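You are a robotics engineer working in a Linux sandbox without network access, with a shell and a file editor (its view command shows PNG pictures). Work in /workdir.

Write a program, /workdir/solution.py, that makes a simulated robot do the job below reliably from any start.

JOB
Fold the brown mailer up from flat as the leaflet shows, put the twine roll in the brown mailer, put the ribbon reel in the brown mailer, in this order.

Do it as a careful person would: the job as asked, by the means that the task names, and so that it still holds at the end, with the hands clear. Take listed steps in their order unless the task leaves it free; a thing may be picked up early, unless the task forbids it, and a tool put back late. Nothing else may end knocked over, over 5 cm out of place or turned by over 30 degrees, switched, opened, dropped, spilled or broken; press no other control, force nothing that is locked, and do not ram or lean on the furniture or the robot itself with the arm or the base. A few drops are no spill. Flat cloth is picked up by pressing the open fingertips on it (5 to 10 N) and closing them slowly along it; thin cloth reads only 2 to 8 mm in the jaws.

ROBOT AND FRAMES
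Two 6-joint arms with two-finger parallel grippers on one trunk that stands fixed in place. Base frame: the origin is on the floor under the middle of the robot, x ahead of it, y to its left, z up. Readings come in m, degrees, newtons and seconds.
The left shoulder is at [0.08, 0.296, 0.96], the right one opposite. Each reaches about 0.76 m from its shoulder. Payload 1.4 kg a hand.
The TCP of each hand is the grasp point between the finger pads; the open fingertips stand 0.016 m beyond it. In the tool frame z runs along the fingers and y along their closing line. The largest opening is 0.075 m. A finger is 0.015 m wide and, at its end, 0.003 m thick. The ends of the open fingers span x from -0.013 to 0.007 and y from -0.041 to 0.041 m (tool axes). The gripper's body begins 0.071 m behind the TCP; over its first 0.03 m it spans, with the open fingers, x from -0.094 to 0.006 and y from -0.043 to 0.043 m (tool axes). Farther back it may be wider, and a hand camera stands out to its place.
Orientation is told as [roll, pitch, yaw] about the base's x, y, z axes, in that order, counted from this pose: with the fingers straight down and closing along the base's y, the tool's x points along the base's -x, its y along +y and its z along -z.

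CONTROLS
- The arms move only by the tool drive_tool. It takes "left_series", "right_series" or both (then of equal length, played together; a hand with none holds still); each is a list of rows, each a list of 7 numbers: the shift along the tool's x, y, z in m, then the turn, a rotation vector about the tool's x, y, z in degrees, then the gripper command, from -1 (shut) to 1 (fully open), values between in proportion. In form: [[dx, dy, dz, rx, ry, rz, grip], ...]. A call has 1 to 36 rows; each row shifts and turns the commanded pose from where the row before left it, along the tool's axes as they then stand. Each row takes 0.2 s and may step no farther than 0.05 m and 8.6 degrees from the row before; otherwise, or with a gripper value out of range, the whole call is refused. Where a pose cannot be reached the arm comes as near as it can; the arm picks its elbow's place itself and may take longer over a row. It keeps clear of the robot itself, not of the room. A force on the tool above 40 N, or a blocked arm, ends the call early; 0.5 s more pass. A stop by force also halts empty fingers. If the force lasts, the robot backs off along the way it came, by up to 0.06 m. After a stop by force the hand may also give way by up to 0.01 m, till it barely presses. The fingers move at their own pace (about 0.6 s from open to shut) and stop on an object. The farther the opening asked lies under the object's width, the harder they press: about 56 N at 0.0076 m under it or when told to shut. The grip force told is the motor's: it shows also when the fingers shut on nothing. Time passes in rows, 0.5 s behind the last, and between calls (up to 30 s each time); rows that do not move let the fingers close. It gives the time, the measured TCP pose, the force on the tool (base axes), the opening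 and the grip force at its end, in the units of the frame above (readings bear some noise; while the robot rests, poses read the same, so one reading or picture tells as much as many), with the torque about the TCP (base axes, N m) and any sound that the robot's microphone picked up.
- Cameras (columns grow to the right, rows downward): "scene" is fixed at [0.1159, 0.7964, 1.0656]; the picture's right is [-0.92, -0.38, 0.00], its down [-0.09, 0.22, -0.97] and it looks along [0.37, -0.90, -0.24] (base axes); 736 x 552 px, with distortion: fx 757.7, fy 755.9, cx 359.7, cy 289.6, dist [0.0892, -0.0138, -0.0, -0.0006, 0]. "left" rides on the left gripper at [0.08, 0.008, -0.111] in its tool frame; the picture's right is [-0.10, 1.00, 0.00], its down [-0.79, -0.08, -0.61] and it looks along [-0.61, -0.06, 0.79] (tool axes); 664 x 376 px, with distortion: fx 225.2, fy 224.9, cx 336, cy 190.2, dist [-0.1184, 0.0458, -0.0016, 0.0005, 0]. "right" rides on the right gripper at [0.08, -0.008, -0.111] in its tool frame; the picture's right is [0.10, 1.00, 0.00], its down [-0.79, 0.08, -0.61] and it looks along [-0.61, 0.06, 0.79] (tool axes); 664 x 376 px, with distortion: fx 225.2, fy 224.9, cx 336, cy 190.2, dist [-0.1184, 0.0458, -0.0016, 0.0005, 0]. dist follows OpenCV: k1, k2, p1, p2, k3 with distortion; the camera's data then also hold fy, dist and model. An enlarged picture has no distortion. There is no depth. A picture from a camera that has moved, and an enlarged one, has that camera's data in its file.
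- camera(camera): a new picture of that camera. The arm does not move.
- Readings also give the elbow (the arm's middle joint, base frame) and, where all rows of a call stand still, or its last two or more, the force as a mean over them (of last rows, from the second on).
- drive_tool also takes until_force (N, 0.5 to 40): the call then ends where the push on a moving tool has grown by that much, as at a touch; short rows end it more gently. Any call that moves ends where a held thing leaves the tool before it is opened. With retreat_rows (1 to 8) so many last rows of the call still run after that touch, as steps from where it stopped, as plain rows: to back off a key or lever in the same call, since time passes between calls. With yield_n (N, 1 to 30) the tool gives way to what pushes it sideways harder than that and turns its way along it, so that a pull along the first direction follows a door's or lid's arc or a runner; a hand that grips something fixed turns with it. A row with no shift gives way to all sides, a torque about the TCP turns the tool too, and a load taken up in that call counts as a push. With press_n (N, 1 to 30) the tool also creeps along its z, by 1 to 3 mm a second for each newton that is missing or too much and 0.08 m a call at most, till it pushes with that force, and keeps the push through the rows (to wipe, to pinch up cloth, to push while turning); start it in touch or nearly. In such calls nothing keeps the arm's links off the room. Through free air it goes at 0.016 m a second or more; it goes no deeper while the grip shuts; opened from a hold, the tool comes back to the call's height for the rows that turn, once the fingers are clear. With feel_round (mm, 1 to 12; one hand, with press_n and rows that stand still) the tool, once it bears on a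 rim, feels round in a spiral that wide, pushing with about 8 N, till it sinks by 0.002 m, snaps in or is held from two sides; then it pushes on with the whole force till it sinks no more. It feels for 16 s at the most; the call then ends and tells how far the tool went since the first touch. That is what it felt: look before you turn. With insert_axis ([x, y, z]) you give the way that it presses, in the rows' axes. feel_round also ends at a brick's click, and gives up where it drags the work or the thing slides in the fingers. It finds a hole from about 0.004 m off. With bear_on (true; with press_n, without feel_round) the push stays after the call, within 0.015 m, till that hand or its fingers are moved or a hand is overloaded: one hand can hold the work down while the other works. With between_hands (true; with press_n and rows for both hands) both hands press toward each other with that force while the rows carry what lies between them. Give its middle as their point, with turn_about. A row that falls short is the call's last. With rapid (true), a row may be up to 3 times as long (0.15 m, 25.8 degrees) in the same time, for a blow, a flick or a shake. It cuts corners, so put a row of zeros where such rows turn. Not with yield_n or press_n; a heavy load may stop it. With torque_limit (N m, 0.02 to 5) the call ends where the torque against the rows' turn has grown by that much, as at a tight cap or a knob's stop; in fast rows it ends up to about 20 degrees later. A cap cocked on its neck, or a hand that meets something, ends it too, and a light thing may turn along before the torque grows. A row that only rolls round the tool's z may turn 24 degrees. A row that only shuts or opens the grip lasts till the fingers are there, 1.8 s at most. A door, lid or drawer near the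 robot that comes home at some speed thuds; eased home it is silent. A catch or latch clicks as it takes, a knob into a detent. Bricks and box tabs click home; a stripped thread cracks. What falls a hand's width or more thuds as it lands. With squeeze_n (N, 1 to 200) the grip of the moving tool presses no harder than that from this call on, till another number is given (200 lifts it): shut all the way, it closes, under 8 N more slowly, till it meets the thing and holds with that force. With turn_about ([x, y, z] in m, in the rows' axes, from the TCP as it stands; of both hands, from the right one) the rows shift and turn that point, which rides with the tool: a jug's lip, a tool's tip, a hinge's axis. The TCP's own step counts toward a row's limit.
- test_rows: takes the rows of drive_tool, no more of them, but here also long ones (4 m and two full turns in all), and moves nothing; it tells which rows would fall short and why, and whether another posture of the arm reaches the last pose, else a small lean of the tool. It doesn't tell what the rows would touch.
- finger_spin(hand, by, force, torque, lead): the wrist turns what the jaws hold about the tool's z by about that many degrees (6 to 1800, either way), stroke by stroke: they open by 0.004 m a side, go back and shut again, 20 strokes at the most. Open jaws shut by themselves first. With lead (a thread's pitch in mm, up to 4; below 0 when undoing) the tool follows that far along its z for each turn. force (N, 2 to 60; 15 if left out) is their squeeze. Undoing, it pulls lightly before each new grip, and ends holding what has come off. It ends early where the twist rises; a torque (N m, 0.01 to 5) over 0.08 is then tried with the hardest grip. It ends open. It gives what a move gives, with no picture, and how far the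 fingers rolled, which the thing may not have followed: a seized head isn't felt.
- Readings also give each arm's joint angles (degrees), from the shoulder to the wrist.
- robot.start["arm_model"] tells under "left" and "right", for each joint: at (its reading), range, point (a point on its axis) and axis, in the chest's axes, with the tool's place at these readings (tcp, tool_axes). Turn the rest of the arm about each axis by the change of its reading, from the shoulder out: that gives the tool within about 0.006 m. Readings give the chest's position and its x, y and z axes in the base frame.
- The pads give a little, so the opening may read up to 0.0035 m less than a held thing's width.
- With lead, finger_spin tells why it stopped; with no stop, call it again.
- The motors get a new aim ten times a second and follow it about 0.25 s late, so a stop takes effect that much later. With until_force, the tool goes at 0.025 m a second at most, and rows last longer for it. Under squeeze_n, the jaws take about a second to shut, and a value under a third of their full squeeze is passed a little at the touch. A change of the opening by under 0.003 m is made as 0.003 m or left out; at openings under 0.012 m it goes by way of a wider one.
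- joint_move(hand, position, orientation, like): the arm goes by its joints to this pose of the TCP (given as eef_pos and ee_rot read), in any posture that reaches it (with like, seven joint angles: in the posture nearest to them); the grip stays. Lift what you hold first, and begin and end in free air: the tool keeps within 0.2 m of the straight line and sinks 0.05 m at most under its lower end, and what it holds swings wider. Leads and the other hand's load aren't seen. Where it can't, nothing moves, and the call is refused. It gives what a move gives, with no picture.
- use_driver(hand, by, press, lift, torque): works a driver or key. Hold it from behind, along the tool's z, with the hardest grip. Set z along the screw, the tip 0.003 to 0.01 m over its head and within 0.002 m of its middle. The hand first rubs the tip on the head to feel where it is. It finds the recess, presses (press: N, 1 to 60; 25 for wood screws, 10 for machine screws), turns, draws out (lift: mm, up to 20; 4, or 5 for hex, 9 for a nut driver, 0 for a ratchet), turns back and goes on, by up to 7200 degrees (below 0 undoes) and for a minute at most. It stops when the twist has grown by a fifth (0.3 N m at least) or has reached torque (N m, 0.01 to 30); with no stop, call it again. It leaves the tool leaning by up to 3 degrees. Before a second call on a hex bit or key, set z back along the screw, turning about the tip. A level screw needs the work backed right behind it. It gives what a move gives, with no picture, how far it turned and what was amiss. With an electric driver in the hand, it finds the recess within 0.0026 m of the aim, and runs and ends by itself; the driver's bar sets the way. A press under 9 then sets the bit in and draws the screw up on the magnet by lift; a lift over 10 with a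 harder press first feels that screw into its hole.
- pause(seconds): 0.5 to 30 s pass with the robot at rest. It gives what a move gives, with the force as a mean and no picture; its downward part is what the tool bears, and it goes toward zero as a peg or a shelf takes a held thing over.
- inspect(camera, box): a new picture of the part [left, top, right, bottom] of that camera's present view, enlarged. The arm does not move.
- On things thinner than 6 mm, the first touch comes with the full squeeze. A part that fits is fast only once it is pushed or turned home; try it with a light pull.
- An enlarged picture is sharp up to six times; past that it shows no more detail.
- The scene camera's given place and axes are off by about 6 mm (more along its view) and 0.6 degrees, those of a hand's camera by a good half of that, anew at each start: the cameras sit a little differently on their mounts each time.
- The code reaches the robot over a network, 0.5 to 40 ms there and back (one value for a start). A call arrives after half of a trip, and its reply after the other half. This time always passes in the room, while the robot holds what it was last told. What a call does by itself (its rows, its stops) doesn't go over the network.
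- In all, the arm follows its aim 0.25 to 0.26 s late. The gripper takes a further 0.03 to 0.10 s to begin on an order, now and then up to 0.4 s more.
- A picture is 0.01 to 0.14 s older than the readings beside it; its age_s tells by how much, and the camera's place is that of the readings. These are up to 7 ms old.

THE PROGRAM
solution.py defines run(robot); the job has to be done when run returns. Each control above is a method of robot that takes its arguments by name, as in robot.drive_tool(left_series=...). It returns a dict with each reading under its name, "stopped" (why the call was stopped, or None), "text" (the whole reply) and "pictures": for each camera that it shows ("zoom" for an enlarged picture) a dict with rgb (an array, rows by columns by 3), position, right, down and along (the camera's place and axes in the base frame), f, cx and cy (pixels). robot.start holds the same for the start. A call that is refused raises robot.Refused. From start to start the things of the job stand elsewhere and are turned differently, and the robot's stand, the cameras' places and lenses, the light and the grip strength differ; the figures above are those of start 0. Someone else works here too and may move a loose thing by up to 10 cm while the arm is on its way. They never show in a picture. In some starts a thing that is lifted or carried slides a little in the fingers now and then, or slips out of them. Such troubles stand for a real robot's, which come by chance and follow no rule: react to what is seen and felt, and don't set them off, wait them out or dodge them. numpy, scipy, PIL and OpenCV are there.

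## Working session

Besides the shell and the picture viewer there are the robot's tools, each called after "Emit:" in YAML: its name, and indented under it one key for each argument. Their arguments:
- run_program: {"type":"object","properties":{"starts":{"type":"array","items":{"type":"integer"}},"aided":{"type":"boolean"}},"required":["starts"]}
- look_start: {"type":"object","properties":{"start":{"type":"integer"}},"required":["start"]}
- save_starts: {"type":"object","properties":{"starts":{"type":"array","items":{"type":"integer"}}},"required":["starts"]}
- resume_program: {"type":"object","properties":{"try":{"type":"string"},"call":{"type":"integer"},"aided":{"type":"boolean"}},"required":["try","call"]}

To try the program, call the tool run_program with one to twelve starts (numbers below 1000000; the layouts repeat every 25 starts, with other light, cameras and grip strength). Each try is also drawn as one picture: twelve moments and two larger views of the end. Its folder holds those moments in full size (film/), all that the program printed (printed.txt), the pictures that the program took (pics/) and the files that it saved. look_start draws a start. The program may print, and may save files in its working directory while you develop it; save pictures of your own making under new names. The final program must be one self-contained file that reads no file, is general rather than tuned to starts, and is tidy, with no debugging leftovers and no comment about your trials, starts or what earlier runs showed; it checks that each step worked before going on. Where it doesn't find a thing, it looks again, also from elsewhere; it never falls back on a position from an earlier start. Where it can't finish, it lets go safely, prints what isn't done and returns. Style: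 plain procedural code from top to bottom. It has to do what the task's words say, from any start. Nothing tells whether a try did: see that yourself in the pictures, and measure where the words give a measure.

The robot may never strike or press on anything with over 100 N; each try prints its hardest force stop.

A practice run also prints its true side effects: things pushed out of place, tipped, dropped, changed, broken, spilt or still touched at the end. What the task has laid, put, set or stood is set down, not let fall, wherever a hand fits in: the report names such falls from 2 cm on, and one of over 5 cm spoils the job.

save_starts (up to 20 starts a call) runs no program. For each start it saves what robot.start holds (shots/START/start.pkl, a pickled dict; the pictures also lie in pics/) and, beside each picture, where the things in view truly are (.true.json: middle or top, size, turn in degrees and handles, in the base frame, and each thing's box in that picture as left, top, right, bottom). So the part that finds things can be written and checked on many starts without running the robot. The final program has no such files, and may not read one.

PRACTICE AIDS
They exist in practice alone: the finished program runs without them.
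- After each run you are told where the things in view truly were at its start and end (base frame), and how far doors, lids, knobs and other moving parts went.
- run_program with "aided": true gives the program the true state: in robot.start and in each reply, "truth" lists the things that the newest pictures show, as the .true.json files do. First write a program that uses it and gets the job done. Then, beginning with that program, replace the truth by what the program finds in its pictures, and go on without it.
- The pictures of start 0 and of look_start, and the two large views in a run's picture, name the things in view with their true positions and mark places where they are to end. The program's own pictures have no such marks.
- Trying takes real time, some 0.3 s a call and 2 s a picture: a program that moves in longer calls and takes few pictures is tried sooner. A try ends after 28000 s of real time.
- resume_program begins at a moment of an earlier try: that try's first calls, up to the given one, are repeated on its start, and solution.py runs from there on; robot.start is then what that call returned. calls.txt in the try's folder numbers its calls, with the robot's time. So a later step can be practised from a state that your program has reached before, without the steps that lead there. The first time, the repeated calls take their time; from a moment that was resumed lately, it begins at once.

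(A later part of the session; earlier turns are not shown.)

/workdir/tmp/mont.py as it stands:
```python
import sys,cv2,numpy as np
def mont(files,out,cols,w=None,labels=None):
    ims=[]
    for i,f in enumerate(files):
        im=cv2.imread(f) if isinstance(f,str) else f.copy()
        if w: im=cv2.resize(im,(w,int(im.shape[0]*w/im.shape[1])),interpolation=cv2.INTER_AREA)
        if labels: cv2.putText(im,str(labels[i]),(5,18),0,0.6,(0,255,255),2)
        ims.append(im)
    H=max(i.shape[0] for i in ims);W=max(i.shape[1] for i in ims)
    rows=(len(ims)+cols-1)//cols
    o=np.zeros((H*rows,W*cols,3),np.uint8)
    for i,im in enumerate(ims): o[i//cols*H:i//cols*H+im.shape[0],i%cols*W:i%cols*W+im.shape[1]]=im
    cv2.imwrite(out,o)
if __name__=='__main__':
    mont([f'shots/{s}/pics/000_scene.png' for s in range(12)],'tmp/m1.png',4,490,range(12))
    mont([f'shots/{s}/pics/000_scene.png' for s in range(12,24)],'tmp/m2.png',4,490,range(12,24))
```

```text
truly, parts that move: brown mailer front wall turns from 90 (shut) to 0 (open) degrees: 0 at the start, 0 to 144.8 on the way, 89.5 at the end; brown mailer right front ear turns from 90 (shut) to 0 (open) degrees: -0 at the start, -24 to 155.6 on the way, 89.4 at the end; brown mailer left front ear turns from 90 (shut) to 0 (open) degrees: -0 at the start, -24 to 157.5 on the way, 89.4 at the end; brown mailer right outer wall turns from 90 (shut) to 0 (open) degrees: -0 at the start, -0.3 to 90.5 on the way, 89.5 at the end; brown mailer left outer wall turns from 90 (shut) to 0 (open) degrees: -0 at the start, -0.2 to 90.5 on the way, 89.5 at the end; brown mailer right wall top turns from 90 (shut) to 0 (open) degrees: -0 at the start, -0 to 98.3 on the way, 93.6 at the end; brown mailer left wall top turns from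 90 (shut) to 0 (open) degrees: -0 at the start, -0 to 99.2 on the way, 94.9 at the end; brown mailer right inner wall turns from 90 (shut) to 0 (open) degrees: -0 at the start, -0.1 to 109.9 on the way, 85.7 at the end
The mailer is folded, with the twine roll and the ribbon reel in it.

start 408: the program ran to its end; ended at 1208 s after 794 calls; force stops 0; side effects: none; picture: runs/075_start408/film.png
truly, at the start (base frame, m): brown mailer middle [0.399, -0.01, 0.741], turned 32.0 degrees; twine roll middle [0.41, 0.329, 0.759], turned 111.0 degrees; brown mailer inside top [0.396, -0.006, 0.743], turned 32.0 degrees; ribbon reel middle [0.377, -0.287, 0.75], turned -99.0 degrees; brown mailer left front ear middle [0.347, -0.131, 0.741], turned to -0.0 degrees (shut 90.0, open 0.0); brown mailer left wall top middle [0.275, -0.086, 0.741], turned to -0.0 degrees (shut 90.0, open 0.0); brown mailer left outer wall middle [0.301, -0.07, 0.741], turned to -0.0 degrees (shut 90.0, open 0.0); brown mailer left inner wall middle [0.251, -0.101, 0.741], turned to -0.0 degrees (shut 90.0, open 0.0); brown mailer lid middle [0.317, 0.122, 0.741], turned to -0.0 degrees (shut 90.0, open 0.0); brown mailer left back ear middle [0.267, -0.001, 0.741], turned to 0.0 degrees (shut 90.0, open 0.0); brown mailer front wall middle [0.439, -0.076, 0.741], turned to 0.0 degrees (shut 90.0, open 0.0); brown mailer back wall middle [0.357, 0.057, 0.741], turned to -0.0 degrees (shut 90.0, open 0.0); brown mailer tuck flap middle [0.279, 0.183, 0.741], turned to -0.0 degrees (shut 90.0, open 0.0); brown mailer left lid wing middle [0.235, 0.072, 0.741], turned to 0.0 degrees (shut 90.0, open 0.0); brown mailer right lid wing middle [0.399, 0.173, 0.741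], turned to 0.0 degrees (shut 90.0, open 0.0); brown mailer right back ear middle [0.45, 0.112, 0.741], turned to 0.0 degrees (shut 90.0, open 0.0)
truly, at the end (base frame, m): brown mailer middle [0.478, 0.025, 0.741], turned -87.0 degrees; twine roll middle [0.477, 0.062, 0.762], turned 105.0 degrees; brown mailer inside top [0.482, 0.025, 0.743], turned -87.0 degrees; ribbon reel middle [0.474, -0.002, 0.753], turned -96.0 degrees; brown mailer left lid wing middle [0.524, 0.124, 0.845], turned to 0.5 degrees (shut 90.0, open 0.0); brown mailer left wall top middle [0.473, 0.11, 0.794], turned to 94.8 degrees (shut 90.0, open 0.0); brown mailer left outer wall middle [0.473, 0.114, 0.768], turned to 89.5 degrees (shut 90.0, open 0.0); brown mailer left inner wall middle [0.474, 0.106, 0.768], turned to 84.4 degrees (shut 90.0, open 0.0); wooden tray middle [0.465, 0.545, 0.754], turned -90.0 degrees; brown mailer right lid wing middle [0.535, -0.068, 0.845], turned to -0.3 degrees (shut 90.0, open 0.0); brown mailer right wall top middle [0.483, -0.06, 0.794], turned to 93.7 degrees (shut 90.0, open 0.0); brown mailer tuck flap middle [0.522, 0.028, 0.916], turned to 18.2 degrees (shut 90.0, open 0.0); brown mailer right outer wall middle [0.483, -0.063, 0.768], turned to 89.5 degrees (shut 90.0, open 0.0); brown mailer right inner wall middle [0.483, -0.056, 0.768], turned to 85.5 degrees (shut 90.0, open 0.0); brown mailer front wall middle [0.427, 0.022, 0.768], turned to 89.4 degrees (shut 90.0, open 0.0); brown mailer lid middle [0.53, 0.028, 0.844], turned to 0.7 degrees (shut 90.0, open 0.0)
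truly, parts that move: brown mailer left front ear turns from 90 (shut) to 0 (open) degrees: -0 at the start, -28.9 to 156.7 on the way, 89.4 at the end; brown mailer left wall top turns from 90 (shut) to 0 (open) degrees: -0 at the start, -0.5 to 98.6 on the way, 94.8 at the end; brown mailer left outer wall turns from 90 (shut) to 0 (open) degrees: -0 at the start, -0.3 to 90.5 on the way, 89.5 at the end; brown mailer left inner wall turns from 90 (shut) to 0 (open) degrees: -0 at the start, -0.5 to 110.4 on the way, 84.4 at the end; brown mailer lid turns from 90 (shut) to 0 (open) degrees: -0 at the start, -6.4 to 12.2 on the way, 0.7 at the end; brown mailer left back ear turns from 90 (shut) to 0 (open) degrees: 0 at the start, 0 to 146.6 on the way, 89.4 at the end; brown mailer front wall turns from 90 (shut) to 0 (open) degrees: 0 at the start, 0 to 147.1 on the way, 89.4 at the end; brown mailer back wall turns from 90 (shut) to 0 (open) degrees: -0 at the start, -0.2 to 125.5 on the way, 89.6 at the end
The mailer is folded, with the twine roll and the ribbon reel in it.

start 410: the program ran to its end; ended at 1163 s after 771 calls; force stops 0; side effects: none; picture: runs/075_start410/film.png
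truly, at the start (base frame, m): brown mailer middle [0.405, 0.015, 0.741], turned -76.0 degrees; twine roll middle [0.451, 0.285, 0.759], turned -15.0 degrees; brown mailer inside top [0.409, 0.016, 0.743], turned -76.0 degrees; ribbon reel middle [0.593, -0.148, 0.75], turned -171.0 degrees; wooden tray middle [0.465, 0.545, 0.754], turned -90.0 degrees; brown mailer left inner wall middle [0.364, 0.184, 0.741], turned to -0.0 degrees (shut 90.0, open 0.0); brown mailer right inner wall middle [0.446, -0.154, 0.741], turned to -0.0 degrees (shut 90.0, open 0.0); brown mailer right front ear middle [0.356, -0.107, 0.741], turned to -0.0 degrees (shut 90.0, open 0.0); brown mailer left wall top middle [0.371, 0.156, 0.741], turned to -0.0 degrees (shut 90.0, open 0.0); brown mailer right wall top middle [0.439, -0.125, 0.741], turned to -0.0 degrees (shut 90.0, open 0.0); brown mailer right outer wall middle [0.432, -0.096, 0.741], turned to -0.0 degrees (shut 90.0, open 0.0); brown mailer left outer wall middle [0.378, 0.127, 0.741], turned to -0.0 degrees (shut 90.0, open 0.0)
truly, at the end (base frame, m): brown mailer middle [0.455, 0.025, 0.742], turned -95.0 degrees; twine roll middle [0.465, 0.064, 0.762], turned -21.0 degrees; brown mailer inside top [0.459, 0.025, 0.743], turned -95.0 degrees; ribbon reel middle [0.446, 0.0, 0.753], turned -176.0 degrees; brown mailer left lid wing middle [0.516, 0.116, 0.845], turned to 0.2 degrees (shut 90.0, open 0.0); brown mailer left wall top middle [0.462, 0.11, 0.794], turned to 95.0 degrees (shut 90.0, open 0.0); brown mailer left outer wall middle [0.462, 0.114, 0.768], turned to 89.5 degrees (shut 90.0, open 0.0); brown mailer left inner wall middle [0.462, 0.106, 0.768], turned to 84.2 degrees (shut 90.0, open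 0.0); brown mailer right lid wing middle [0.5, -0.075, 0.845], turned to -0.8 degrees (shut 90.0, open 0.0); wooden tray middle [0.465, 0.545, 0.754], turned -90.0 degrees; brown mailer right wall top middle [0.447, -0.06, 0.794], turned to 93.2 degrees (shut 90.0, open 0.0); brown mailer right outer wall middle [0.447, -0.063, 0.768], turned to 89.5 degrees (shut 90.0, open 0.0); brown mailer tuck flap middle [0.503, 0.021, 0.916], turned to 18.1 degrees (shut 90.0, open 0.0); brown mailer right inner wall middle [0.448, -0.056, 0.768], turned to 86.0 degrees (shut 90.0, open 0.0); brown mailer front wall middle [0.403, 0.03, 0.768], turned to 89.4 degrees (shut 90.0, open 0.0); brown mailer lid middle [0.508, 0.021, 0.844], turned to -0.9 degrees (shut 90.0, open 0.0)
truly, parts that move: brown mailer left inner wall turns from 90 (shut) to 0 (open) degrees: -0 at the start, -0.3 to 110.4 on the way, 84.2 at the end; brown mailer right inner wall turns from 90 (shut) to 0 (open) degrees: -0 at the start, -0.4 to 111.7 on the way, 86 at the end; brown mailer right front ear turns from 90 (shut) to 0 (open) degrees: -0 at the start, -24.5 to 154.9 on the way, 89.4 at the end; brown mailer left wall top turns from 90 (shut) to 0 (open) degrees: -0 at the start, -0 to 99.2 on the way, 95 at the end; brown mailer right wall top turns from 90 (shut) to 0 (open) degrees: -0 at the start, -0.5 to 99.1 on the way, 93.2 at the end; brown mailer right outer wall turns from 90 (shut) to 0 (open) degrees: -0 at the start, -0.3 to 90.5 on the way, 89.5 at the end; brown mailer left outer wall turns from 90 (shut) to 0 (open) degrees: -0 at the start, -0.3 to 90.5 on the way, 89.5 at the end; brown mailer left front ear turns from 90 (shut) to 0 (open) degrees: -0 at the start, -24.5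 to 153.4 on the way, 89.4 at the end
The mailer is folded, with the twine roll and the ribbon reel in it.

start 412: the program ran to its end; ended at 1428 s after 936 calls; force stops 0; side effects: none; picture: runs/075_start412/film.png
truly, at the start (base frame, m): brown mailer middle [0.514, 0.12, 0.741], turned 52.0 degrees; twine roll middle [0.568, 0.309, 0.759], turned -20.0 degrees; brown mailer inside top [0.511, 0.123, 0.743], turned 52.0 degrees; ribbon reel middle [0.563, -0.144, 0.75], turned 29.0 degrees; brown mailer tuck flap middle [0.334, 0.259, 0.741], turned to -0.0 degrees (shut 90.0, open 0.0); brown mailer right lid wing middle [0.45, 0.291, 0.741], turned to 0.0 degrees (shut 90.0, open 0.0); wooden tray middle [0.515, 0.595, 0.754], turned -90.0 degrees; brown mailer lid middle [0.392, 0.214, 0.741], turned to -0.0 degrees (shut 90.0, open 0.0)
truly, at the end (base frame, m): brown mailer middle [0.465, -0.01, 0.741], turned -100.0 degrees; twine roll middle [0.647, 0.333, 0.759], turned -20.0 degrees; brown mailer inside top [0.469, -0.011, 0.743], turned -100.0 degrees; ribbon reel middle [0.625, -0.208, 0.75], turned 29.0 degrees; brown mailer right wall top middle [0.444, -0.13, 0.786], turned to 34.3 degrees (shut 90.0, open 0.0); brown mailer right inner wall middle [0.448, -0.106, 0.798], turned to 76.4 degrees (shut 90.0, open 0.0); brown mailer right lid wing middle [0.531, -0.119, 0.84], turned to -1.4 degrees (shut 90.0, open 0.0); brown mailer right outer wall middle [0.447, -0.114, 0.762], turned to 51.1 degrees (shut 90.0, open 0.0); brown mailer left inner wall middle [0.494, 0.16, 0.75], turned to 15.6 degrees (shut 90.0, open 0.0); brown mailer right front ear middle [0.421, -0.089, 0.767], turned to 88.6 degrees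 (shut 90.0, open 0.0); brown mailer right back ear middle [0.487, -0.103, 0.772], turned to 81.8 degrees (shut 90.0, open 0.0); brown mailer left wall top middle [0.489, 0.133, 0.742], turned to 0.4 degrees (shut 90.0, open 0.0); brown mailer left front ear middle [0.449, 0.078, 0.767], turned to 92.2 degrees (shut 90.0, open 0.0); brown mailer left outer wall middle [0.484, 0.103, 0.742], turned to 0.9 degrees (shut 90.0, open 0.0); brown mailer left lid wing middle [0.563, 0.071, 0.84], turned to 0.2 degrees (shut 90.0, open 0.0); brown mailer left back ear middle [0.516, 0.068, 0.772], turned to 87.7 degrees (shut 90.0, open 0.0)
truly, parts that move: brown mailer tuck flap turns from 90 (shut) to 0 (open) degrees: -0 at the start, -0 to 41.6 on the way, 16.8 at the end; brown mailer right lid wing turns from 90 (shut) to 0 (open) degrees: 0 at the start, -1.5 to 0.7 on the way, -1.4 at the end; brown mailer lid turns from 90 (shut) to 0 (open) degrees: -0 at the start, -6.7 to 12.5 on the way, -1 at the end; brown mailer left lid wing turns from 90 (shut) to 0 (open) degrees: 0 at the start, 0 to 0.6 on the way, 0.2 at the end; brown mailer back wall turns from 90 (shut) to 0 (open) degrees: -0 at the start, -0.2 to 126.2 on the way, 72.5 at the end; brown mailer right back ear turns from 90 (shut) to 0 (open) degrees: 0 at the start, 0 to 137.8 on the way, 81.8 at the end; brown mailer left back ear turns from 90 (shut) to 0 (open) degrees: 0 at the start, 0 to 147.3 on the way, 87.7 at the end; brown mailer right outer wall turns from 90 (shut) to 0 (open) degrees: -0 at the start, -0.3 to 90.6 on the way, 51.1 at the end
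Stopped, because the tab of the right wall is not in its slot. Not done: fold the mailer, put the twine roll in the mailer, put the ribbon reel in the mailer.

start 414: the program ran to its end; ended at 1149 s after 761 calls; force stops 0; side effects: none; picture: runs/075_start414/film.png
truly, at the start (base frame, m): brown mailer middle [0.449, 0.096, 0.741], turned -106.0 degrees; twine roll middle [0.406, 0.307, 0.759], turned 156.0 degrees; brown mailer inside top [0.453, 0.095, 0.743], turned -106.0 degrees; ribbon reel middle [0.534, -0.111, 0.75], turned -5.0 degrees; brown mailer left front ear middle [0.405, 0.221, 0.741], turned to -0.0 degrees (shut 90.0, open 0.0); brown mailer left outer wall middle [0.481, 0.207, 0.741], turned to -0.0 degrees (shut 90.0, open 0.0); brown mailer front wall middle [0.374, 0.118, 0.741], turned to 0.0 degrees (shut 90.0, open 0.0); brown mailer left wall top middle [0.489, 0.235, 0.741], turned to -0.0 degrees (shut 90.0, open 0.0); brown mailer left inner wall middle [0.497, 0.263, 0.741], turned to -0.0 degrees (shut 90.0, open 0.0); brown mailer left back ear middle [0.552, 0.178, 0.741], turned to 0.0 degrees (shut 90.0, open 0.0); brown mailer back wall middle [0.524, 0.075, 0.741], turned to -0.0 degrees (shut 90.0, open 0.0); brown mailer right front ear middle [0.346, 0.015, 0.741], turned to -0.0 degrees (shut 90.0, open 0.0); brown mailer right outer wall middle [0.417, -0.014, 0.741], turned to -0.0 degrees (shut 90.0, open 0.0); brown mailer left lid wing middle [0.625, 0.146, 0.741], turned to 0.0 degrees (shut 90.0, open 0.0); brown mailer right wall top middle [0.409, -0.043, 0.741], turned to -0.0 degrees (shut 90.0, open 0.0); brown mailer lid middle [0.597, 0.053, 0.741], turned to -0.0 degrees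 (shut 90.0, open 0.0)
truly, at the end (base frame, m): brown mailer middle [0.464, 0.032, 0.741], turned -87.0 degrees; twine roll middle [0.468, 0.069, 0.762], turned 152.0 degrees; brown mailer inside top [0.468, 0.032, 0.743], turned -87.0 degrees; ribbon reel middle [0.461, 0.005, 0.753], turned -2.0 degrees; brown mailer left lid wing middle [0.511, 0.131, 0.845], turned to -0.2 degrees (shut 90.0, open 0.0); brown mailer left wall top middle [0.459, 0.117, 0.794], turned to 94.9 degrees (shut 90.0, open 0.0); brown mailer left outer wall middle [0.459, 0.12, 0.768], turned to 89.5 degrees (shut 90.0, open 0.0); brown mailer left inner wall middle [0.459, 0.113, 0.768], turned to 84.3 degrees (shut 90.0, open 0.0); brown mailer tuck flap middle [0.511, 0.034, 0.916], turned to 15.4 degrees (shut 90.0, open 0.0); brown mailer right lid wing middle [0.522, -0.061, 0.845], turned to 0.2 degrees (shut 90.0, open 0.0); brown mailer right wall top middle [0.469, -0.054, 0.794], turned to 93.6 degrees (shut 90.0, open 0.0); brown mailer right outer wall middle [0.469, -0.057, 0.768], turned to 89.5 degrees (shut 90.0, open 0.0); brown mailer right inner wall middle [0.469, -0.05, 0.768], turned to 85.6 degrees (shut 90.0, open 0.0); brown mailer lid middle [0.516, 0.035, 0.844], turned to -0.0 degrees (shut 90.0, open 0.0); brown mailer front wall middle [0.412, 0.029, 0.768], turned to 89.4 degrees (shut 90.0, open 0.0); wooden tray middle [0.515, 0.595, 0.754], turned -90.0 degrees
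truly, parts that move: brown mailer left front ear turns from 90 (shut) to 0 (open) degrees: -0 at the start, -29.7 to 154 on the way, 89.4 at the end; brown mailer left outer wall turns from 90 (shut) to 0 (open) degrees: -0 at the start, -0.2 to 90.5 on the way, 89.5 at the end; brown mailer front wall turns from 90 (shut) to 0 (open) degrees: 0 at the start, 0 to 147.2 on the way, 89.4 at the end; brown mailer left wall top turns from 90 (shut) to 0 (open) degrees: -0 at the start, -0.1 to 99.4 on the way, 94.9 at the end; brown mailer left inner wall turns from 90 (shut) to 0 (open) degrees: -0 at the start, -0.1 to 110.4 on the way, 84.3 at the end; brown mailer left back ear turns from 90 (shut) to 0 (open) degrees: 0 at the start, 0 to 147.7 on the way, 89.4 at the end; brown mailer back wall turns from 90 (shut) to 0 (open) degrees: -0 at the start, -0.1 to 127.4 on the way, 89.4 at the end; brown mailer right front ear turns from 90 (shut) to 0 (open) degrees: -0 at the start, -29.7 to 154.3 on the way, 89.4 at the end
The mailer is folded, with the twine roll and the ribbon reel in it.

start 416: the program ran to its end; ended at 1074 s after 714 calls; force stops 0; side effects: none; picture: runs/075_start416/film.png
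truly, at the start (base frame, m): brown mailer middle [0.416, 0.137, 0.741], turned 29.0 degrees; twine roll middle [0.385, 0.407, 0.759], turned 68.0 degrees; brown mailer inside top [0.414, 0.14, 0.743], turned 29.0 degrees; ribbon reel middle [0.467, -0.243, 0.75], turned -133.0 degrees; brown mailer lid middle [0.34, 0.271, 0.741], turned to -0.0 degrees (shut 90.0, open 0.0); brown mailer back wall middle [0.377, 0.205, 0.741], turned to -0.0 degrees (shut 90.0, open 0.0); brown mailer tuck flap middle [0.305, 0.335, 0.741], turned to -0.0 degrees (shut 90.0, open 0.0); brown mailer left lid wing middle [0.256, 0.225, 0.741], turned to 0.0 degrees (shut 90.0, open 0.0); brown mailer right lid wing middle [0.424, 0.319, 0.741], turned to 0.0 degrees (shut 90.0, open 0.0); brown mailer left back ear middle [0.285, 0.151, 0.741], turned to 0.0 degrees (shut 90.0, open 0.0); brown mailer right back ear middle [0.472, 0.256, 0.741], turned to 0.0 degrees (shut 90.0, open 0.0); brown mailer left outer wall middle [0.315, 0.08, 0.741], turned to -0.0 degrees (shut 90.0, open 0.0); brown mailer right outer wall middle [0.516, 0.193, 0.741], turned to -0.0 degrees (shut 90.0, open 0.0); brown mailer left wall top middle [0.289, 0.066, 0.741], turned to -0.0 degrees (shut 90.0, open 0.0); brown mailer right wall top middle [0.542, 0.207, 0.741], turned to -0.0 degrees (shut 90.0, open 0.0); brown mailer left inner wall middle [0.264, 0.052, 0.741], turned to -0.0 degrees (shut 90.0, open 0.0)
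truly, at the end (base frame, m): brown mailer middle [0.459, 0.025, 0.742], turned -95.0 degrees; twine roll middle [0.471, 0.056, 0.762], turned 63.0 degrees; brown mailer inside top [0.463, 0.025, 0.743], turned -95.0 degrees; ribbon reel middle [0.454, -0.003, 0.753], turned -138.0 degrees; brown mailer left lid wing middle [0.521, 0.116, 0.845], turned to 0.3 degrees (shut 90.0, open 0.0); brown mailer left wall top middle [0.466, 0.11, 0.794], turned to 95.0 degrees (shut 90.0, open 0.0); brown mailer left outer wall middle [0.467, 0.113, 0.768], turned to 89.5 degrees (shut 90.0, open 0.0); brown mailer left inner wall middle [0.466, 0.106, 0.768], turned to 84.2 degrees (shut 90.0, open 0.0); brown mailer right lid wing middle [0.504, -0.075, 0.845], turned to -0.4 degrees (shut 90.0, open 0.0); brown mailer right wall top middle [0.452, -0.06, 0.794], turned to 93.5 degrees (shut 90.0, open 0.0); brown mailer right outer wall middle [0.452, -0.063, 0.768], turned to 89.5 degrees (shut 90.0, open 0.0); brown mailer tuck flap middle [0.508, 0.021, 0.916], turned to 15.9 degrees (shut 90.0, open 0.0); brown mailer right inner wall middle [0.452, -0.056, 0.768], turned to 85.7 degrees (shut 90.0, open 0.0); brown mailer front wall middle [0.408, 0.03, 0.768], turned to 89.4 degrees (shut 90.0, open 0.0); wooden tray middle [0.465, 0.595, 0.754], turned -90.0 degrees; brown mailer lid middle [0.512, 0.021, 0.844], turned to -0.9 degrees (shut 90.0, open 0.0)
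truly, parts that move: brown mailer lid turns from 90 (shut) to 0 (open) degrees: -0 at the start, -10.5 to 11.8 on the way, -0.9 at the end; brown mailer back wall turns from 90 (shut) to 0 (open) degrees: -0 at the start, -0 to 126.4 on the way, 89.3 at the end; brown mailer tuck flap turns from 90 (shut) to 0 (open) degrees: -0 at the start, -0 to 22 on the way, 15.9 at the end; brown mailer left lid wing turns from 90 (shut) to 0 (open) degrees: 0 at the start, 0 to 0.6 on the way, 0.3 at the end; brown mailer right lid wing turns from 90 (shut) to 0 (open) degrees: 0 at the start, -0.5 to 0.3 on the way, -0.4 at the end; brown mailer left back ear turns from 90 (shut) to 0 (open) degrees: 0 at the start, 0 to 147.8 on the way, 89.4 at the end; brown mailer right back ear turns from 90 (shut) to 0 (open) degrees: 0 at the start, 0 to 143.5 on the way, 89.4 at the end; brown mailer left outer wall turns from 90 (shut) to 0 (open) degrees: -0 at the start, -0.3 to 90.5 on the way, 89.5 at the end
The mailer is folded, with the twine roll and the ribbon reel in it.

start 418: the program ran to its end; ended at 1123 s after 735 calls; force stops 0; side effects: none; picture: runs/075_start418/film.png
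truly, at the start (base frame, m): brown mailer middle [0.485, 0.187, 0.741], turned 157.0 degrees; twine roll middle [0.508, 0.414, 0.759], turned 128.0 degrees; brown mailer inside top [0.483, 0.183, 0.743], turned 157.0 degrees; ribbon reel middle [0.504, -0.103, 0.75], turned -80.0 degrees; brown mailer right front ear middle [0.415, 0.299, 0.741], turned to -0.0 degrees (shut 90.0, open 0.0); brown mailer right inner wall middle [0.324, 0.254, 0.741], turned to -0.0 degrees (shut 90.0, open 0.0); brown mailer right wall top middle [0.351, 0.243, 0.741], turned to -0.0 degrees (shut 90.0, open 0.0); brown mailer right outer wall middle [0.379, 0.232, 0.741], turned to -0.0 degrees (shut 90.0, open 0.0); brown mailer front wall middle [0.515, 0.259, 0.741], turned to 0.0 degrees (shut 90.0, open 0.0); brown mailer right back ear middle [0.356, 0.158, 0.741], turned to 0.0 degrees (shut 90.0, open 0.0); brown mailer back wall middle [0.454, 0.115, 0.741], turned to -0.0 degrees (shut 90.0, open 0.0); wooden tray middle [0.465, 0.645, 0.754], turned -90.0 degrees; brown mailer right lid wing middle [0.336, 0.081, 0.741], turned to 0.0 degrees (shut 90.0, open 0.0); brown mailer left front ear middle [0.613, 0.216, 0.741], turned to -0.0 degrees (shut 90.0, open 0.0); brown mailer left outer wall middle [0.591, 0.143, 0.741], turned to -0.0 degrees (shut 90.0, open 0.0); brown mailer lid middle [0.425, 0.045, 0.741], turned to -0.0 degrees (shut 90.0, open 0.0)
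truly, at the end (base frame, m): brown mailer middle [0.438, 0.017, 0.741], turned -91.0 degrees; twine roll middle [0.448, 0.053, 0.762], turned 124.0 degrees; brown mailer inside top [0.442, 0.017, 0.743], turned -91.0 degrees; ribbon reel middle [0.429, -0.008, 0.753], turned -82.0 degrees; brown mailer left lid wing middle [0.493, 0.112, 0.845], turned to 0.5 degrees (shut 90.0, open 0.0); brown mailer left wall top middle [0.44, 0.103, 0.794], turned to 94.4 degrees (shut 90.0, open 0.0); brown mailer right lid wing middle [0.489, -0.08, 0.845], turned to -1.2 degrees (shut 90.0, open 0.0); brown mailer left outer wall middle [0.44, 0.106, 0.768], turned to 89.5 degrees (shut 90.0, open 0.0); brown mailer left inner wall middle [0.44, 0.099, 0.768], turned to 84.8 degrees (shut 90.0, open 0.0); brown mailer right wall top middle [0.436, -0.068, 0.794], turned to 93.2 degrees (shut 90.0, open 0.0); brown mailer right outer wall middle [0.436, -0.071, 0.768], turned to 89.5 degrees (shut 90.0, open 0.0); brown mailer right inner wall middle [0.436, -0.064, 0.768], turned to 86.0 degrees (shut 90.0, open 0.0); brown mailer tuck flap middle [0.485, 0.016, 0.916], turned to 18.2 degrees (shut 90.0, open 0.0); brown mailer right back ear middle [0.465, -0.068, 0.767], turned to 89.4 degrees (shut 90.0, open 0.0); brown mailer lid middle [0.491, 0.016, 0.844], turned to -0.8 degrees (shut 90.0, open 0.0); brown mailer front wall middle [0.386, 0.019, 0.768], turned to 89.6 degrees (shut 90.0, open 0.0)
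truly, parts that move: brown mailer right front ear turns from 90 (shut) to 0 (open) degrees: -0 at the start, -31.6 to 152.4 on the way, 89.4 at the end; brown mailer right inner wall turns from 90 (shut) to 0 (open) degrees: -0 at the start, -0.1 to 110.1 on the way, 86 at the end; brown mailer right wall top turns from 90 (shut) to 0 (open) degrees: -0 at the start, -0 to 98.8 on the way, 93.2 at the end; brown mailer right outer wall turns from 90 (shut) to 0 (open) degrees: -0 at the start, -0.3 to 90.4 on the way, 89.5 at the end; brown mailer front wall turns from 90 (shut) to 0 (open) degrees: 0 at the start, 0 to 147.6 on the way, 89.6 at the end; brown mailer right back ear turns from 90 (shut) to 0 (open) degrees: 0 at the start, 0 to 143.7 on the way, 89.4 at the end; brown mailer back wall turns from 90 (shut) to 0 (open) degrees: -0 at the start, -0.1 to 128.1 on the way, 89.6 at the end; brown mailer right lid wing turns from 90 (shut) to 0 (open) degrees: 0 at the start, -1.8 to 0.5 on the way, -1.2 at the end
The mailer is folded, with the twine roll and the ribbon reel in it.

start 420: the program ran to its end; ended at 1118 s after 737 calls; force stops 0; side effects: none; picture: runs/075_start420/film.png
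truly, at the start (base frame, m): brown mailer middle [0.365, -0.041, 0.741], turned -126.0 degrees; twine roll middle [0.376, 0.21, 0.759], turned -147.0 degrees; brown mailer inside top [0.368, -0.043, 0.743], turned -126.0 degrees; ribbon reel middle [0.37, -0.292, 0.75], turned -20.0 degrees; brown mailer right wall top middle [0.281, -0.159, 0.741], turned to 0.0 degrees (shut 90.0, open 0.0); brown mailer right inner wall middle [0.264, -0.182, 0.741], turned to 0.0 degrees (shut 90.0, open 0.0); brown mailer right outer wall middle [0.298, -0.135, 0.741], turned to -0.0 degrees (shut 90.0, open 0.0); brown mailer right back ear middle [0.365, -0.173, 0.741], turned to 0.0 degrees (shut 90.0, open 0.0); wooden tray middle [0.415, 0.495, 0.754], turned -90.0 degrees; brown mailer right front ear middle [0.24, -0.084, 0.741], turned to -0.0 degrees (shut 90.0, open 0.0); brown mailer right lid wing middle [0.436, -0.209, 0.741], turned to 0.0 degrees (shut 90.0, open 0.0); brown mailer back wall middle [0.429, -0.086, 0.741], turned to -0.0 degrees (shut 90.0, open 0.0); brown mailer front wall middle [0.302, 0.004, 0.741], turned to 0.0 degrees (shut 90.0, open 0.0); brown mailer lid middle [0.491, -0.131, 0.741], turned to -0.0 degrees (shut 90.0, open 0.0); brown mailer tuck flap middle [0.55, -0.173, 0.741], turned to -0.0 degrees (shut 90.0, open 0.0); brown mailer left back ear middle [0.49, 0.002, 0.741], turned to 0.0 degrees (shut 90.0, open 0.0)
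truly, at the end (base frame, m): brown mailer middle [0.454, -0.018, 0.742], turned -95.0 degrees; twine roll middle [0.466, 0.016, 0.762], turned -152.0 degrees; brown mailer inside top [0.458, -0.018, 0.743], turned -95.0 degrees; ribbon reel middle [0.446, -0.043, 0.753], turned -25.0 degrees; wooden tray middle [0.415, 0.495, 0.754], turned -90.0 degrees; brown mailer right lid wing middle [0.5, -0.118, 0.845], turned to -1.2 degrees (shut 90.0, open 0.0); brown mailer right wall top middle [0.447, -0.103, 0.794], turned to 92.6 degrees (shut 90.0, open 0.0); brown mailer right outer wall middle [0.447, -0.106, 0.768], turned to 89.5 degrees (shut 90.0, open 0.0); brown mailer right inner wall middle [0.448, -0.099, 0.769], turned to 86.6 degrees (shut 90.0, open 0.0); brown mailer left lid wing middle [0.516, 0.074, 0.845], turned to 0.2 degrees (shut 90.0, open 0.0); brown mailer left wall top middle [0.461, 0.067, 0.794], turned to 95.0 degrees (shut 90.0, open 0.0); brown mailer left outer wall middle [0.462, 0.071, 0.768], turned to 89.5 degrees (shut 90.0, open 0.0); brown mailer tuck flap middle [0.505, -0.022, 0.917], turned to 12.7 degrees (shut 90.0, open 0.0); brown mailer left inner wall middle [0.461, 0.064, 0.768], turned to 84.2 degrees (shut 90.0, open 0.0); brown mailer lid middle [0.508, -0.022, 0.844], turned to -1.0 degrees (shut 90.0, open 0.0); brown mailer front wall middle [0.403, -0.013, 0.768], turned to 89.3 degrees (shut 90.0, open 0.0)
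truly, parts that move: brown mailer right wall top turns from 90 (shut) to 0 (open) degrees: 0 at the start, 0 to 98 on the way, 92.6 at the end; brown mailer right inner wall turns from 90 (shut) to 0 (open) degrees: 0 at the start, -0.2 to 110 on the way, 86.6 at the end; brown mailer right outer wall turns from 90 (shut) to 0 (open) degrees: -0 at the start, -0.2 to 90.4 on the way, 89.5 at the end; brown mailer right back ear turns from 90 (shut) to 0 (open) degrees: 0 at the start, 0 to 145.9 on the way, 89.4 at the end; brown mailer right front ear turns from 90 (shut) to 0 (open) degrees: -0 at the start, -27.7 to 151.1 on the way, 89.4 at the end; brown mailer right lid wing turns from 90 (shut) to 0 (open) degrees: 0 at the start, -1.9 to 0.2 on the way, -1.2 at the end; brown mailer back wall turns from 90 (shut) to 0 (open) degrees: -0 at the start, -0.3 to 128.9 on the way, 89.4 at the end; brown mailer front wall turns from 90 (shut) to 0 (open) degrees: 0 at the start, 0 to 146.1 on the way, 89.3 at the end
The mailer is folded, with the twine roll and the ribbon reel in it.

start 422: the program ran to its end; ended at 1160 s after 772 calls; force stops 0; side effects: none; picture: runs/075_start422/film.png
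truly, at the start (base frame, m): brown mailer middle [0.383, -0.053, 0.741], turned -93.0 degrees; twine roll middle [0.455, 0.226, 0.759], turned -44.0 degrees; brown mailer inside top [0.387, -0.053, 0.743], turned -93.0 degrees; ribbon reel middle [0.495, -0.304, 0.75], turned -11.0 degrees; brown mailer left front ear middle [0.312, 0.058, 0.741], turned to -0.0 degrees (shut 90.0, open 0.0); brown mailer left wall top middle [0.391, 0.092, 0.741], turned to -0.0 degrees (shut 90.0, open 0.0); brown mailer left outer wall middle [0.389, 0.062, 0.741], turned to -0.0 degrees (shut 90.0, open 0.0); brown mailer left inner wall middle [0.392, 0.121, 0.741], turned to -0.0 degrees (shut 90.0, open 0.0); brown mailer front wall middle [0.305, -0.049, 0.741], turned to 0.0 degrees (shut 90.0, open 0.0); brown mailer left back ear middle [0.465, 0.05, 0.741], turned to 0.0 degrees (shut 90.0, open 0.0); brown mailer back wall middle [0.461, -0.057, 0.741], turned to -0.0 degrees (shut 90.0, open 0.0); brown mailer left lid wing middle [0.543, 0.034, 0.741], turned to 0.0 degrees (shut 90.0, open 0.0); brown mailer right front ear middle [0.3, -0.156, 0.741], turned to -0.0 degrees (shut 90.0, open 0.0); brown mailer right outer wall middle [0.376, -0.168, 0.741], turned to -0.0 degrees (shut 90.0, open 0.0); brown mailer lid middle [0.537, -0.061, 0.741], turned to -0.0 degrees (shut 90.0, open 0.0); brown mailer right back ear middle [0.453, -0.164, 0.741], turned to 0.0 degrees (shut 90.0, open 0.0)
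truly, at the end (base frame, m): brown mailer middle [0.443, -0.005, 0.741], turned -93.0 degrees; twine roll middle [0.455, 0.029, 0.762], turned -44.0 degrees; brown mailer inside top [0.447, -0.006, 0.743], turned -93.0 degrees; ribbon reel middle [0.438, -0.032, 0.753], turned -13.0 degrees; brown mailer right lid wing middle [0.492, -0.105, 0.845], turned to -1.2 degrees (shut 90.0, open 0.0); wooden tray middle [0.465, 0.495, 0.754], turned -90.0 degrees; brown mailer right wall top middle [0.438, -0.091, 0.794], turned to 93.7 degrees (shut 90.0, open 0.0); brown mailer left lid wing middle [0.502, 0.087, 0.845], turned to 0.2 degrees (shut 90.0, open 0.0); brown mailer left wall top middle [0.448, 0.08, 0.794], turned to 94.9 degrees (shut 90.0, open 0.0); brown mailer right outer wall middle [0.438, -0.094, 0.768], turned to 89.5 degrees (shut 90.0, open 0.0); brown mailer right inner wall middle [0.439, -0.087, 0.768], turned to 85.5 degrees (shut 90.0, open 0.0); brown mailer left outer wall middle [0.448, 0.083, 0.768], turned to 89.5 degrees (shut 90.0, open 0.0); brown mailer left inner wall middle [0.448, 0.076, 0.768], turned to 84.3 degrees (shut 90.0, open 0.0); brown mailer tuck flap middle [0.493, -0.008, 0.917], turned to 13.3 degrees (shut 90.0, open 0.0); brown mailer lid middle [0.497, -0.009, 0.844], turned to -1.0 degrees (shut 90.0, open 0.0); brown mailer front wall middle [0.392, -0.002, 0.768], turned to 89.4 degrees (shut 90.0, open 0.0)
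truly, parts that move: brown mailer left front ear turns from 90 (shut) to 0 (open) degrees: -0 at the start, -19.2 to 152 on the way, 89.4 at the end; brown mailer left wall top turns from 90 (shut) to 0 (open) degrees: -0 at the start, -0 to 99.1 on the way, 94.9 at the end; brown mailer left outer wall turns from 90 (shut) to 0 (open) degrees: -0 at the start, -0.3 to 90.5 on the way, 89.5 at the end; brown mailer left inner wall turns from 90 (shut) to 0 (open) degrees: -0 at the start, -0.1 to 110.5 on the way, 84.3 at the end; brown mailer front wall turns from 90 (shut) to 0 (open) degrees: 0 at the start, 0 to 143.1 on the way, 89.4 at the end; brown mailer left back ear turns from 90 (shut) to 0 (open) degrees: 0 at the start, -0.1 to 137.9 on the way, 89.4 at the end; brown mailer back wall turns from 90 (shut) to 0 (open) degrees: -0 at the start, -0.1 to 128.1 on the way, 89.3 at the end; brown mailer left lid wing turns from 90 (shut) to 0 (open) degrees: 0 at the start, 0 to 0.4 on the way, 0.2 at the end
The mailer is folded, with the twine roll and the ribbon reel in it.

start 424: the program ran to its end; ended at 1316 s after 857 calls; force stops 0; side effects: none; picture: runs/075_start424/film.png
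truly, at the start (base frame, m): brown mailer middle [0.401, 0.101, 0.741], turned -169.0 degrees; twine roll middle [0.308, 0.347, 0.759], turned 122.0 degrees; brown mailer inside top [0.401, 0.097, 0.743], turned -169.0 degrees; ribbon reel middle [0.501, -0.224, 0.75], turned -114.0 degrees; brown mailer front wall middle [0.386, 0.177, 0.741], turned to 0.0 degrees (shut 90.0, open 0.0); brown mailer right front ear middle [0.281, 0.156, 0.741], turned to -0.0 degrees (shut 90.0, open 0.0); brown mailer right outer wall middle [0.288, 0.08, 0.741], turned to -0.0 degrees (shut 90.0, open 0.0); brown mailer right wall top middle [0.258, 0.074, 0.741], turned to -0.0 degrees (shut 90.0, open 0.0); brown mailer left front ear middle [0.492, 0.196, 0.741], turned to -0.0 degrees (shut 90.0, open 0.0); brown mailer right lid wing middle [0.335, -0.069, 0.741], turned to 0.0 degrees (shut 90.0, open 0.0); brown mailer right inner wall middle [0.23, 0.069, 0.741], turned to -0.0 degrees (shut 90.0, open 0.0); brown mailer right back ear middle [0.31, 0.006, 0.741], turned to 0.0 degrees (shut 90.0, open 0.0); brown mailer back wall middle [0.415, 0.024, 0.741], turned to -0.0 degrees (shut 90.0, open 0.0); brown mailer left outer wall middle [0.514, 0.122, 0.741], turned to -0.0 degrees (shut 90.0, open 0.0); brown mailer left wall top middle [0.543, 0.128, 0.741], turned to -0.0 degrees (shut 90.0, open 0.0); brown mailer lid middle [0.43, -0.051, 0.741], turned to -0.0 degrees (shut 90.0, open 0.0)
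truly, at the end (base frame, m): brown mailer middle [0.454, 0.032, 0.742], turned -91.0 degrees; twine roll middle [0.463, 0.064, 0.762], turned 121.0 degrees; brown mailer inside top [0.458, 0.032, 0.743], turned -91.0 degrees; ribbon reel middle [0.446, 0.004, 0.753], turned -113.0 degrees; brown mailer left lid wing middle [0.507, 0.128, 0.845], turned to -0.6 degrees (shut 90.0, open 0.0); brown mailer left wall top middle [0.455, 0.117, 0.794], turned to 95.0 degrees (shut 90.0, open 0.0); brown mailer left outer wall middle [0.455, 0.121, 0.768], turned to 89.5 degrees (shut 90.0, open 0.0); brown mailer left inner wall middle [0.455, 0.113, 0.768], turned to 84.2 degrees (shut 90.0, open 0.0); brown mailer right lid wing middle [0.498, -0.063, 0.845], turned to 23.3 degrees (shut 90.0, open 0.0); brown mailer right wall top middle [0.453, -0.053, 0.794], turned to 93.2 degrees (shut 90.0, open 0.0); brown mailer tuck flap middle [0.502, 0.031, 0.916], turned to 15.0 degrees (shut 90.0, open 0.0); wooden tray middle [0.415, 0.595, 0.754], turned -90.0 degrees; brown mailer right outer wall middle [0.453, -0.057, 0.768], turned to 89.5 degrees (shut 90.0, open 0.0); brown mailer right inner wall middle [0.453, -0.049, 0.768], turned to 86.0 degrees (shut 90.0, open 0.0); brown mailer front wall middle [0.402, 0.033, 0.768], turned to 89.6 degrees (shut 90.0, open 0.0); brown mailer lid middle [0.506, 0.031, 0.844], turned to -1.3 degrees (shut 90.0, open 0.0)
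truly, parts that move: brown mailer front wall turns from 90 (shut) to 0 (open) degrees: 0 at the start, 0 to 146.6 on the way, 89.6 at the end; brown mailer right front ear turns from 90 (shut) to 0 (open) degrees: -0 at the start, -27.9 to 158.1 on the way, 89.4 at the end; brown mailer right outer wall turns from 90 (shut) to 0 (open) degrees: -0 at the start, -0.3 to 90.4 on the way, 89.5 at the end; brown mailer right wall top turns from 90 (shut) to 0 (open) degrees: -0 at the start, -0.1 to 98.2 on the way, 93.2 at the end; brown mailer left front ear turns from 90 (shut) to 0 (open) degrees: -0 at the start, -27.9 to 153.7 on the way, 89.4 at the end; brown mailer right lid wing turns from 90 (shut) to 0 (open) degrees: 0 at the start, -0.3 to 60.2 on the way, 23.3 at the end; brown mailer right inner wall turns from 90 (shut) to 0 (open) degrees: -0 at the start, -0 to 110.6 on the way, 86 at the end; brown mailer right back ear turns from 90 (shut) to 0 (open) degrees: 0 at the start, 0 to 146.5 on the way, 89.4 at the end
The mailer is folded, with the twine roll and the ribbon reel in it.
```

```bash
cd /workdir && md5sum solution.py && ls runs/075_start412 && ls runs/075_start412/pics | wc -l && ls runs/075_start412/pics | tail -60 | grep png | tr '\n' ' '; echo; wc -l runs/075_start412/calls.txt; sed -n 560,580p runs/075_start412/calls.txt | cut -c1-260; cat tmp/zm.py; cat mk.sh; ls src
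```

```text
4e77f97465118bbc2aacafd8099ba406  solution.py
calls.txt
film
film.png
pics
printed.txt
solution.py
154
304_left.png 345_right.png 352_right.png 365_right.png 371_right.png 384_right.png 391_right.png 404_right.png 417_right.png 429_right.png 436_left.png 448_left.png 461_left.png 474_right.png 497_right.png 515_left.png 539_left.png 542_left.png 562_right.png 575_right.png 602_right.png 679_right.png 682_right.png 763_right.png 766_right.png 837_right.png 847_right.png 920_right.png 924_right.png 992_right.png 
936 runs/075_start412/calls.txt
560 850.1 s drive_tool
561 852.3 s drive_tool
562 853.5 s drive_tool
563 855.6 s drive_tool
564 857.1 s drive_tool
565 858.7 s drive_tool
566 860.2 s drive_tool
567 861.5 s drive_tool
568 863.6 s drive_tool
569 864.8 s drive_tool
570 866.7 s drive_tool
571 867.8 s drive_tool
572 869.7 s drive_tool
573 870.8 s drive_tool
574 872.5 s drive_tool
575 874.6 s drive_tool
576 876.4 s drive_tool
577 878.5 s drive_tool
578 879.8 s drive_tool
579 881.1 s drive_tool
580 882.8 s drive_tool
import sys,glob,cv2,numpy as np
sys.path.insert(0,'/workdir/tmp')
from mont import mont
run=sys.argv[1] if len(sys.argv)>1 and sys.argv[1]!='-' else sorted(glob.glob('/workdir/runs/*'),key=lambda s:int(s.split('/')[-1].split('_')[0]))[-1]
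if not run.startswith('/'): run=glob.glob(f'/workdir/runs/{run}*')[0]
pat=sys.argv[2] if len(sys.argv)>2 else '*'
cols=int(sys.argv[3]) if len(sys.argv)>3 else 4
w=int(sys.argv[4]) if len(sys.argv)>4 else 490
f=[x for x in sorted(glob.glob(f'{run}/pics/{pat}.png')) if '/000_' not in x] if '/' not in pat else sorted(glob.glob(f'{run}/{pat}.png'))
if len(sys.argv)>5: f=eval('f['+sys.argv[5]+']')
ims=[]
for x in f:
    im=cv2.imread(x).astype(float); g=np.log(0.45)/np.log(max(im.mean(),10)/255); ims.append((255*(im/255)**min(g,1)).astype(np.uint8))
mont(ims,'/workdir/tmp/m1.png',cols,w,[x.split('/')[-1][:-4] for x in f]); print(run,len(f))
#!/bin/bash
cat /workdir/src/[a-x]_*.py $1 > /workdir/solution.py
a_core.py
b_vis.py
c_cal.py
c_find.py
d_fold.py
d_side.py
e_job.py
x_dbg.py
```

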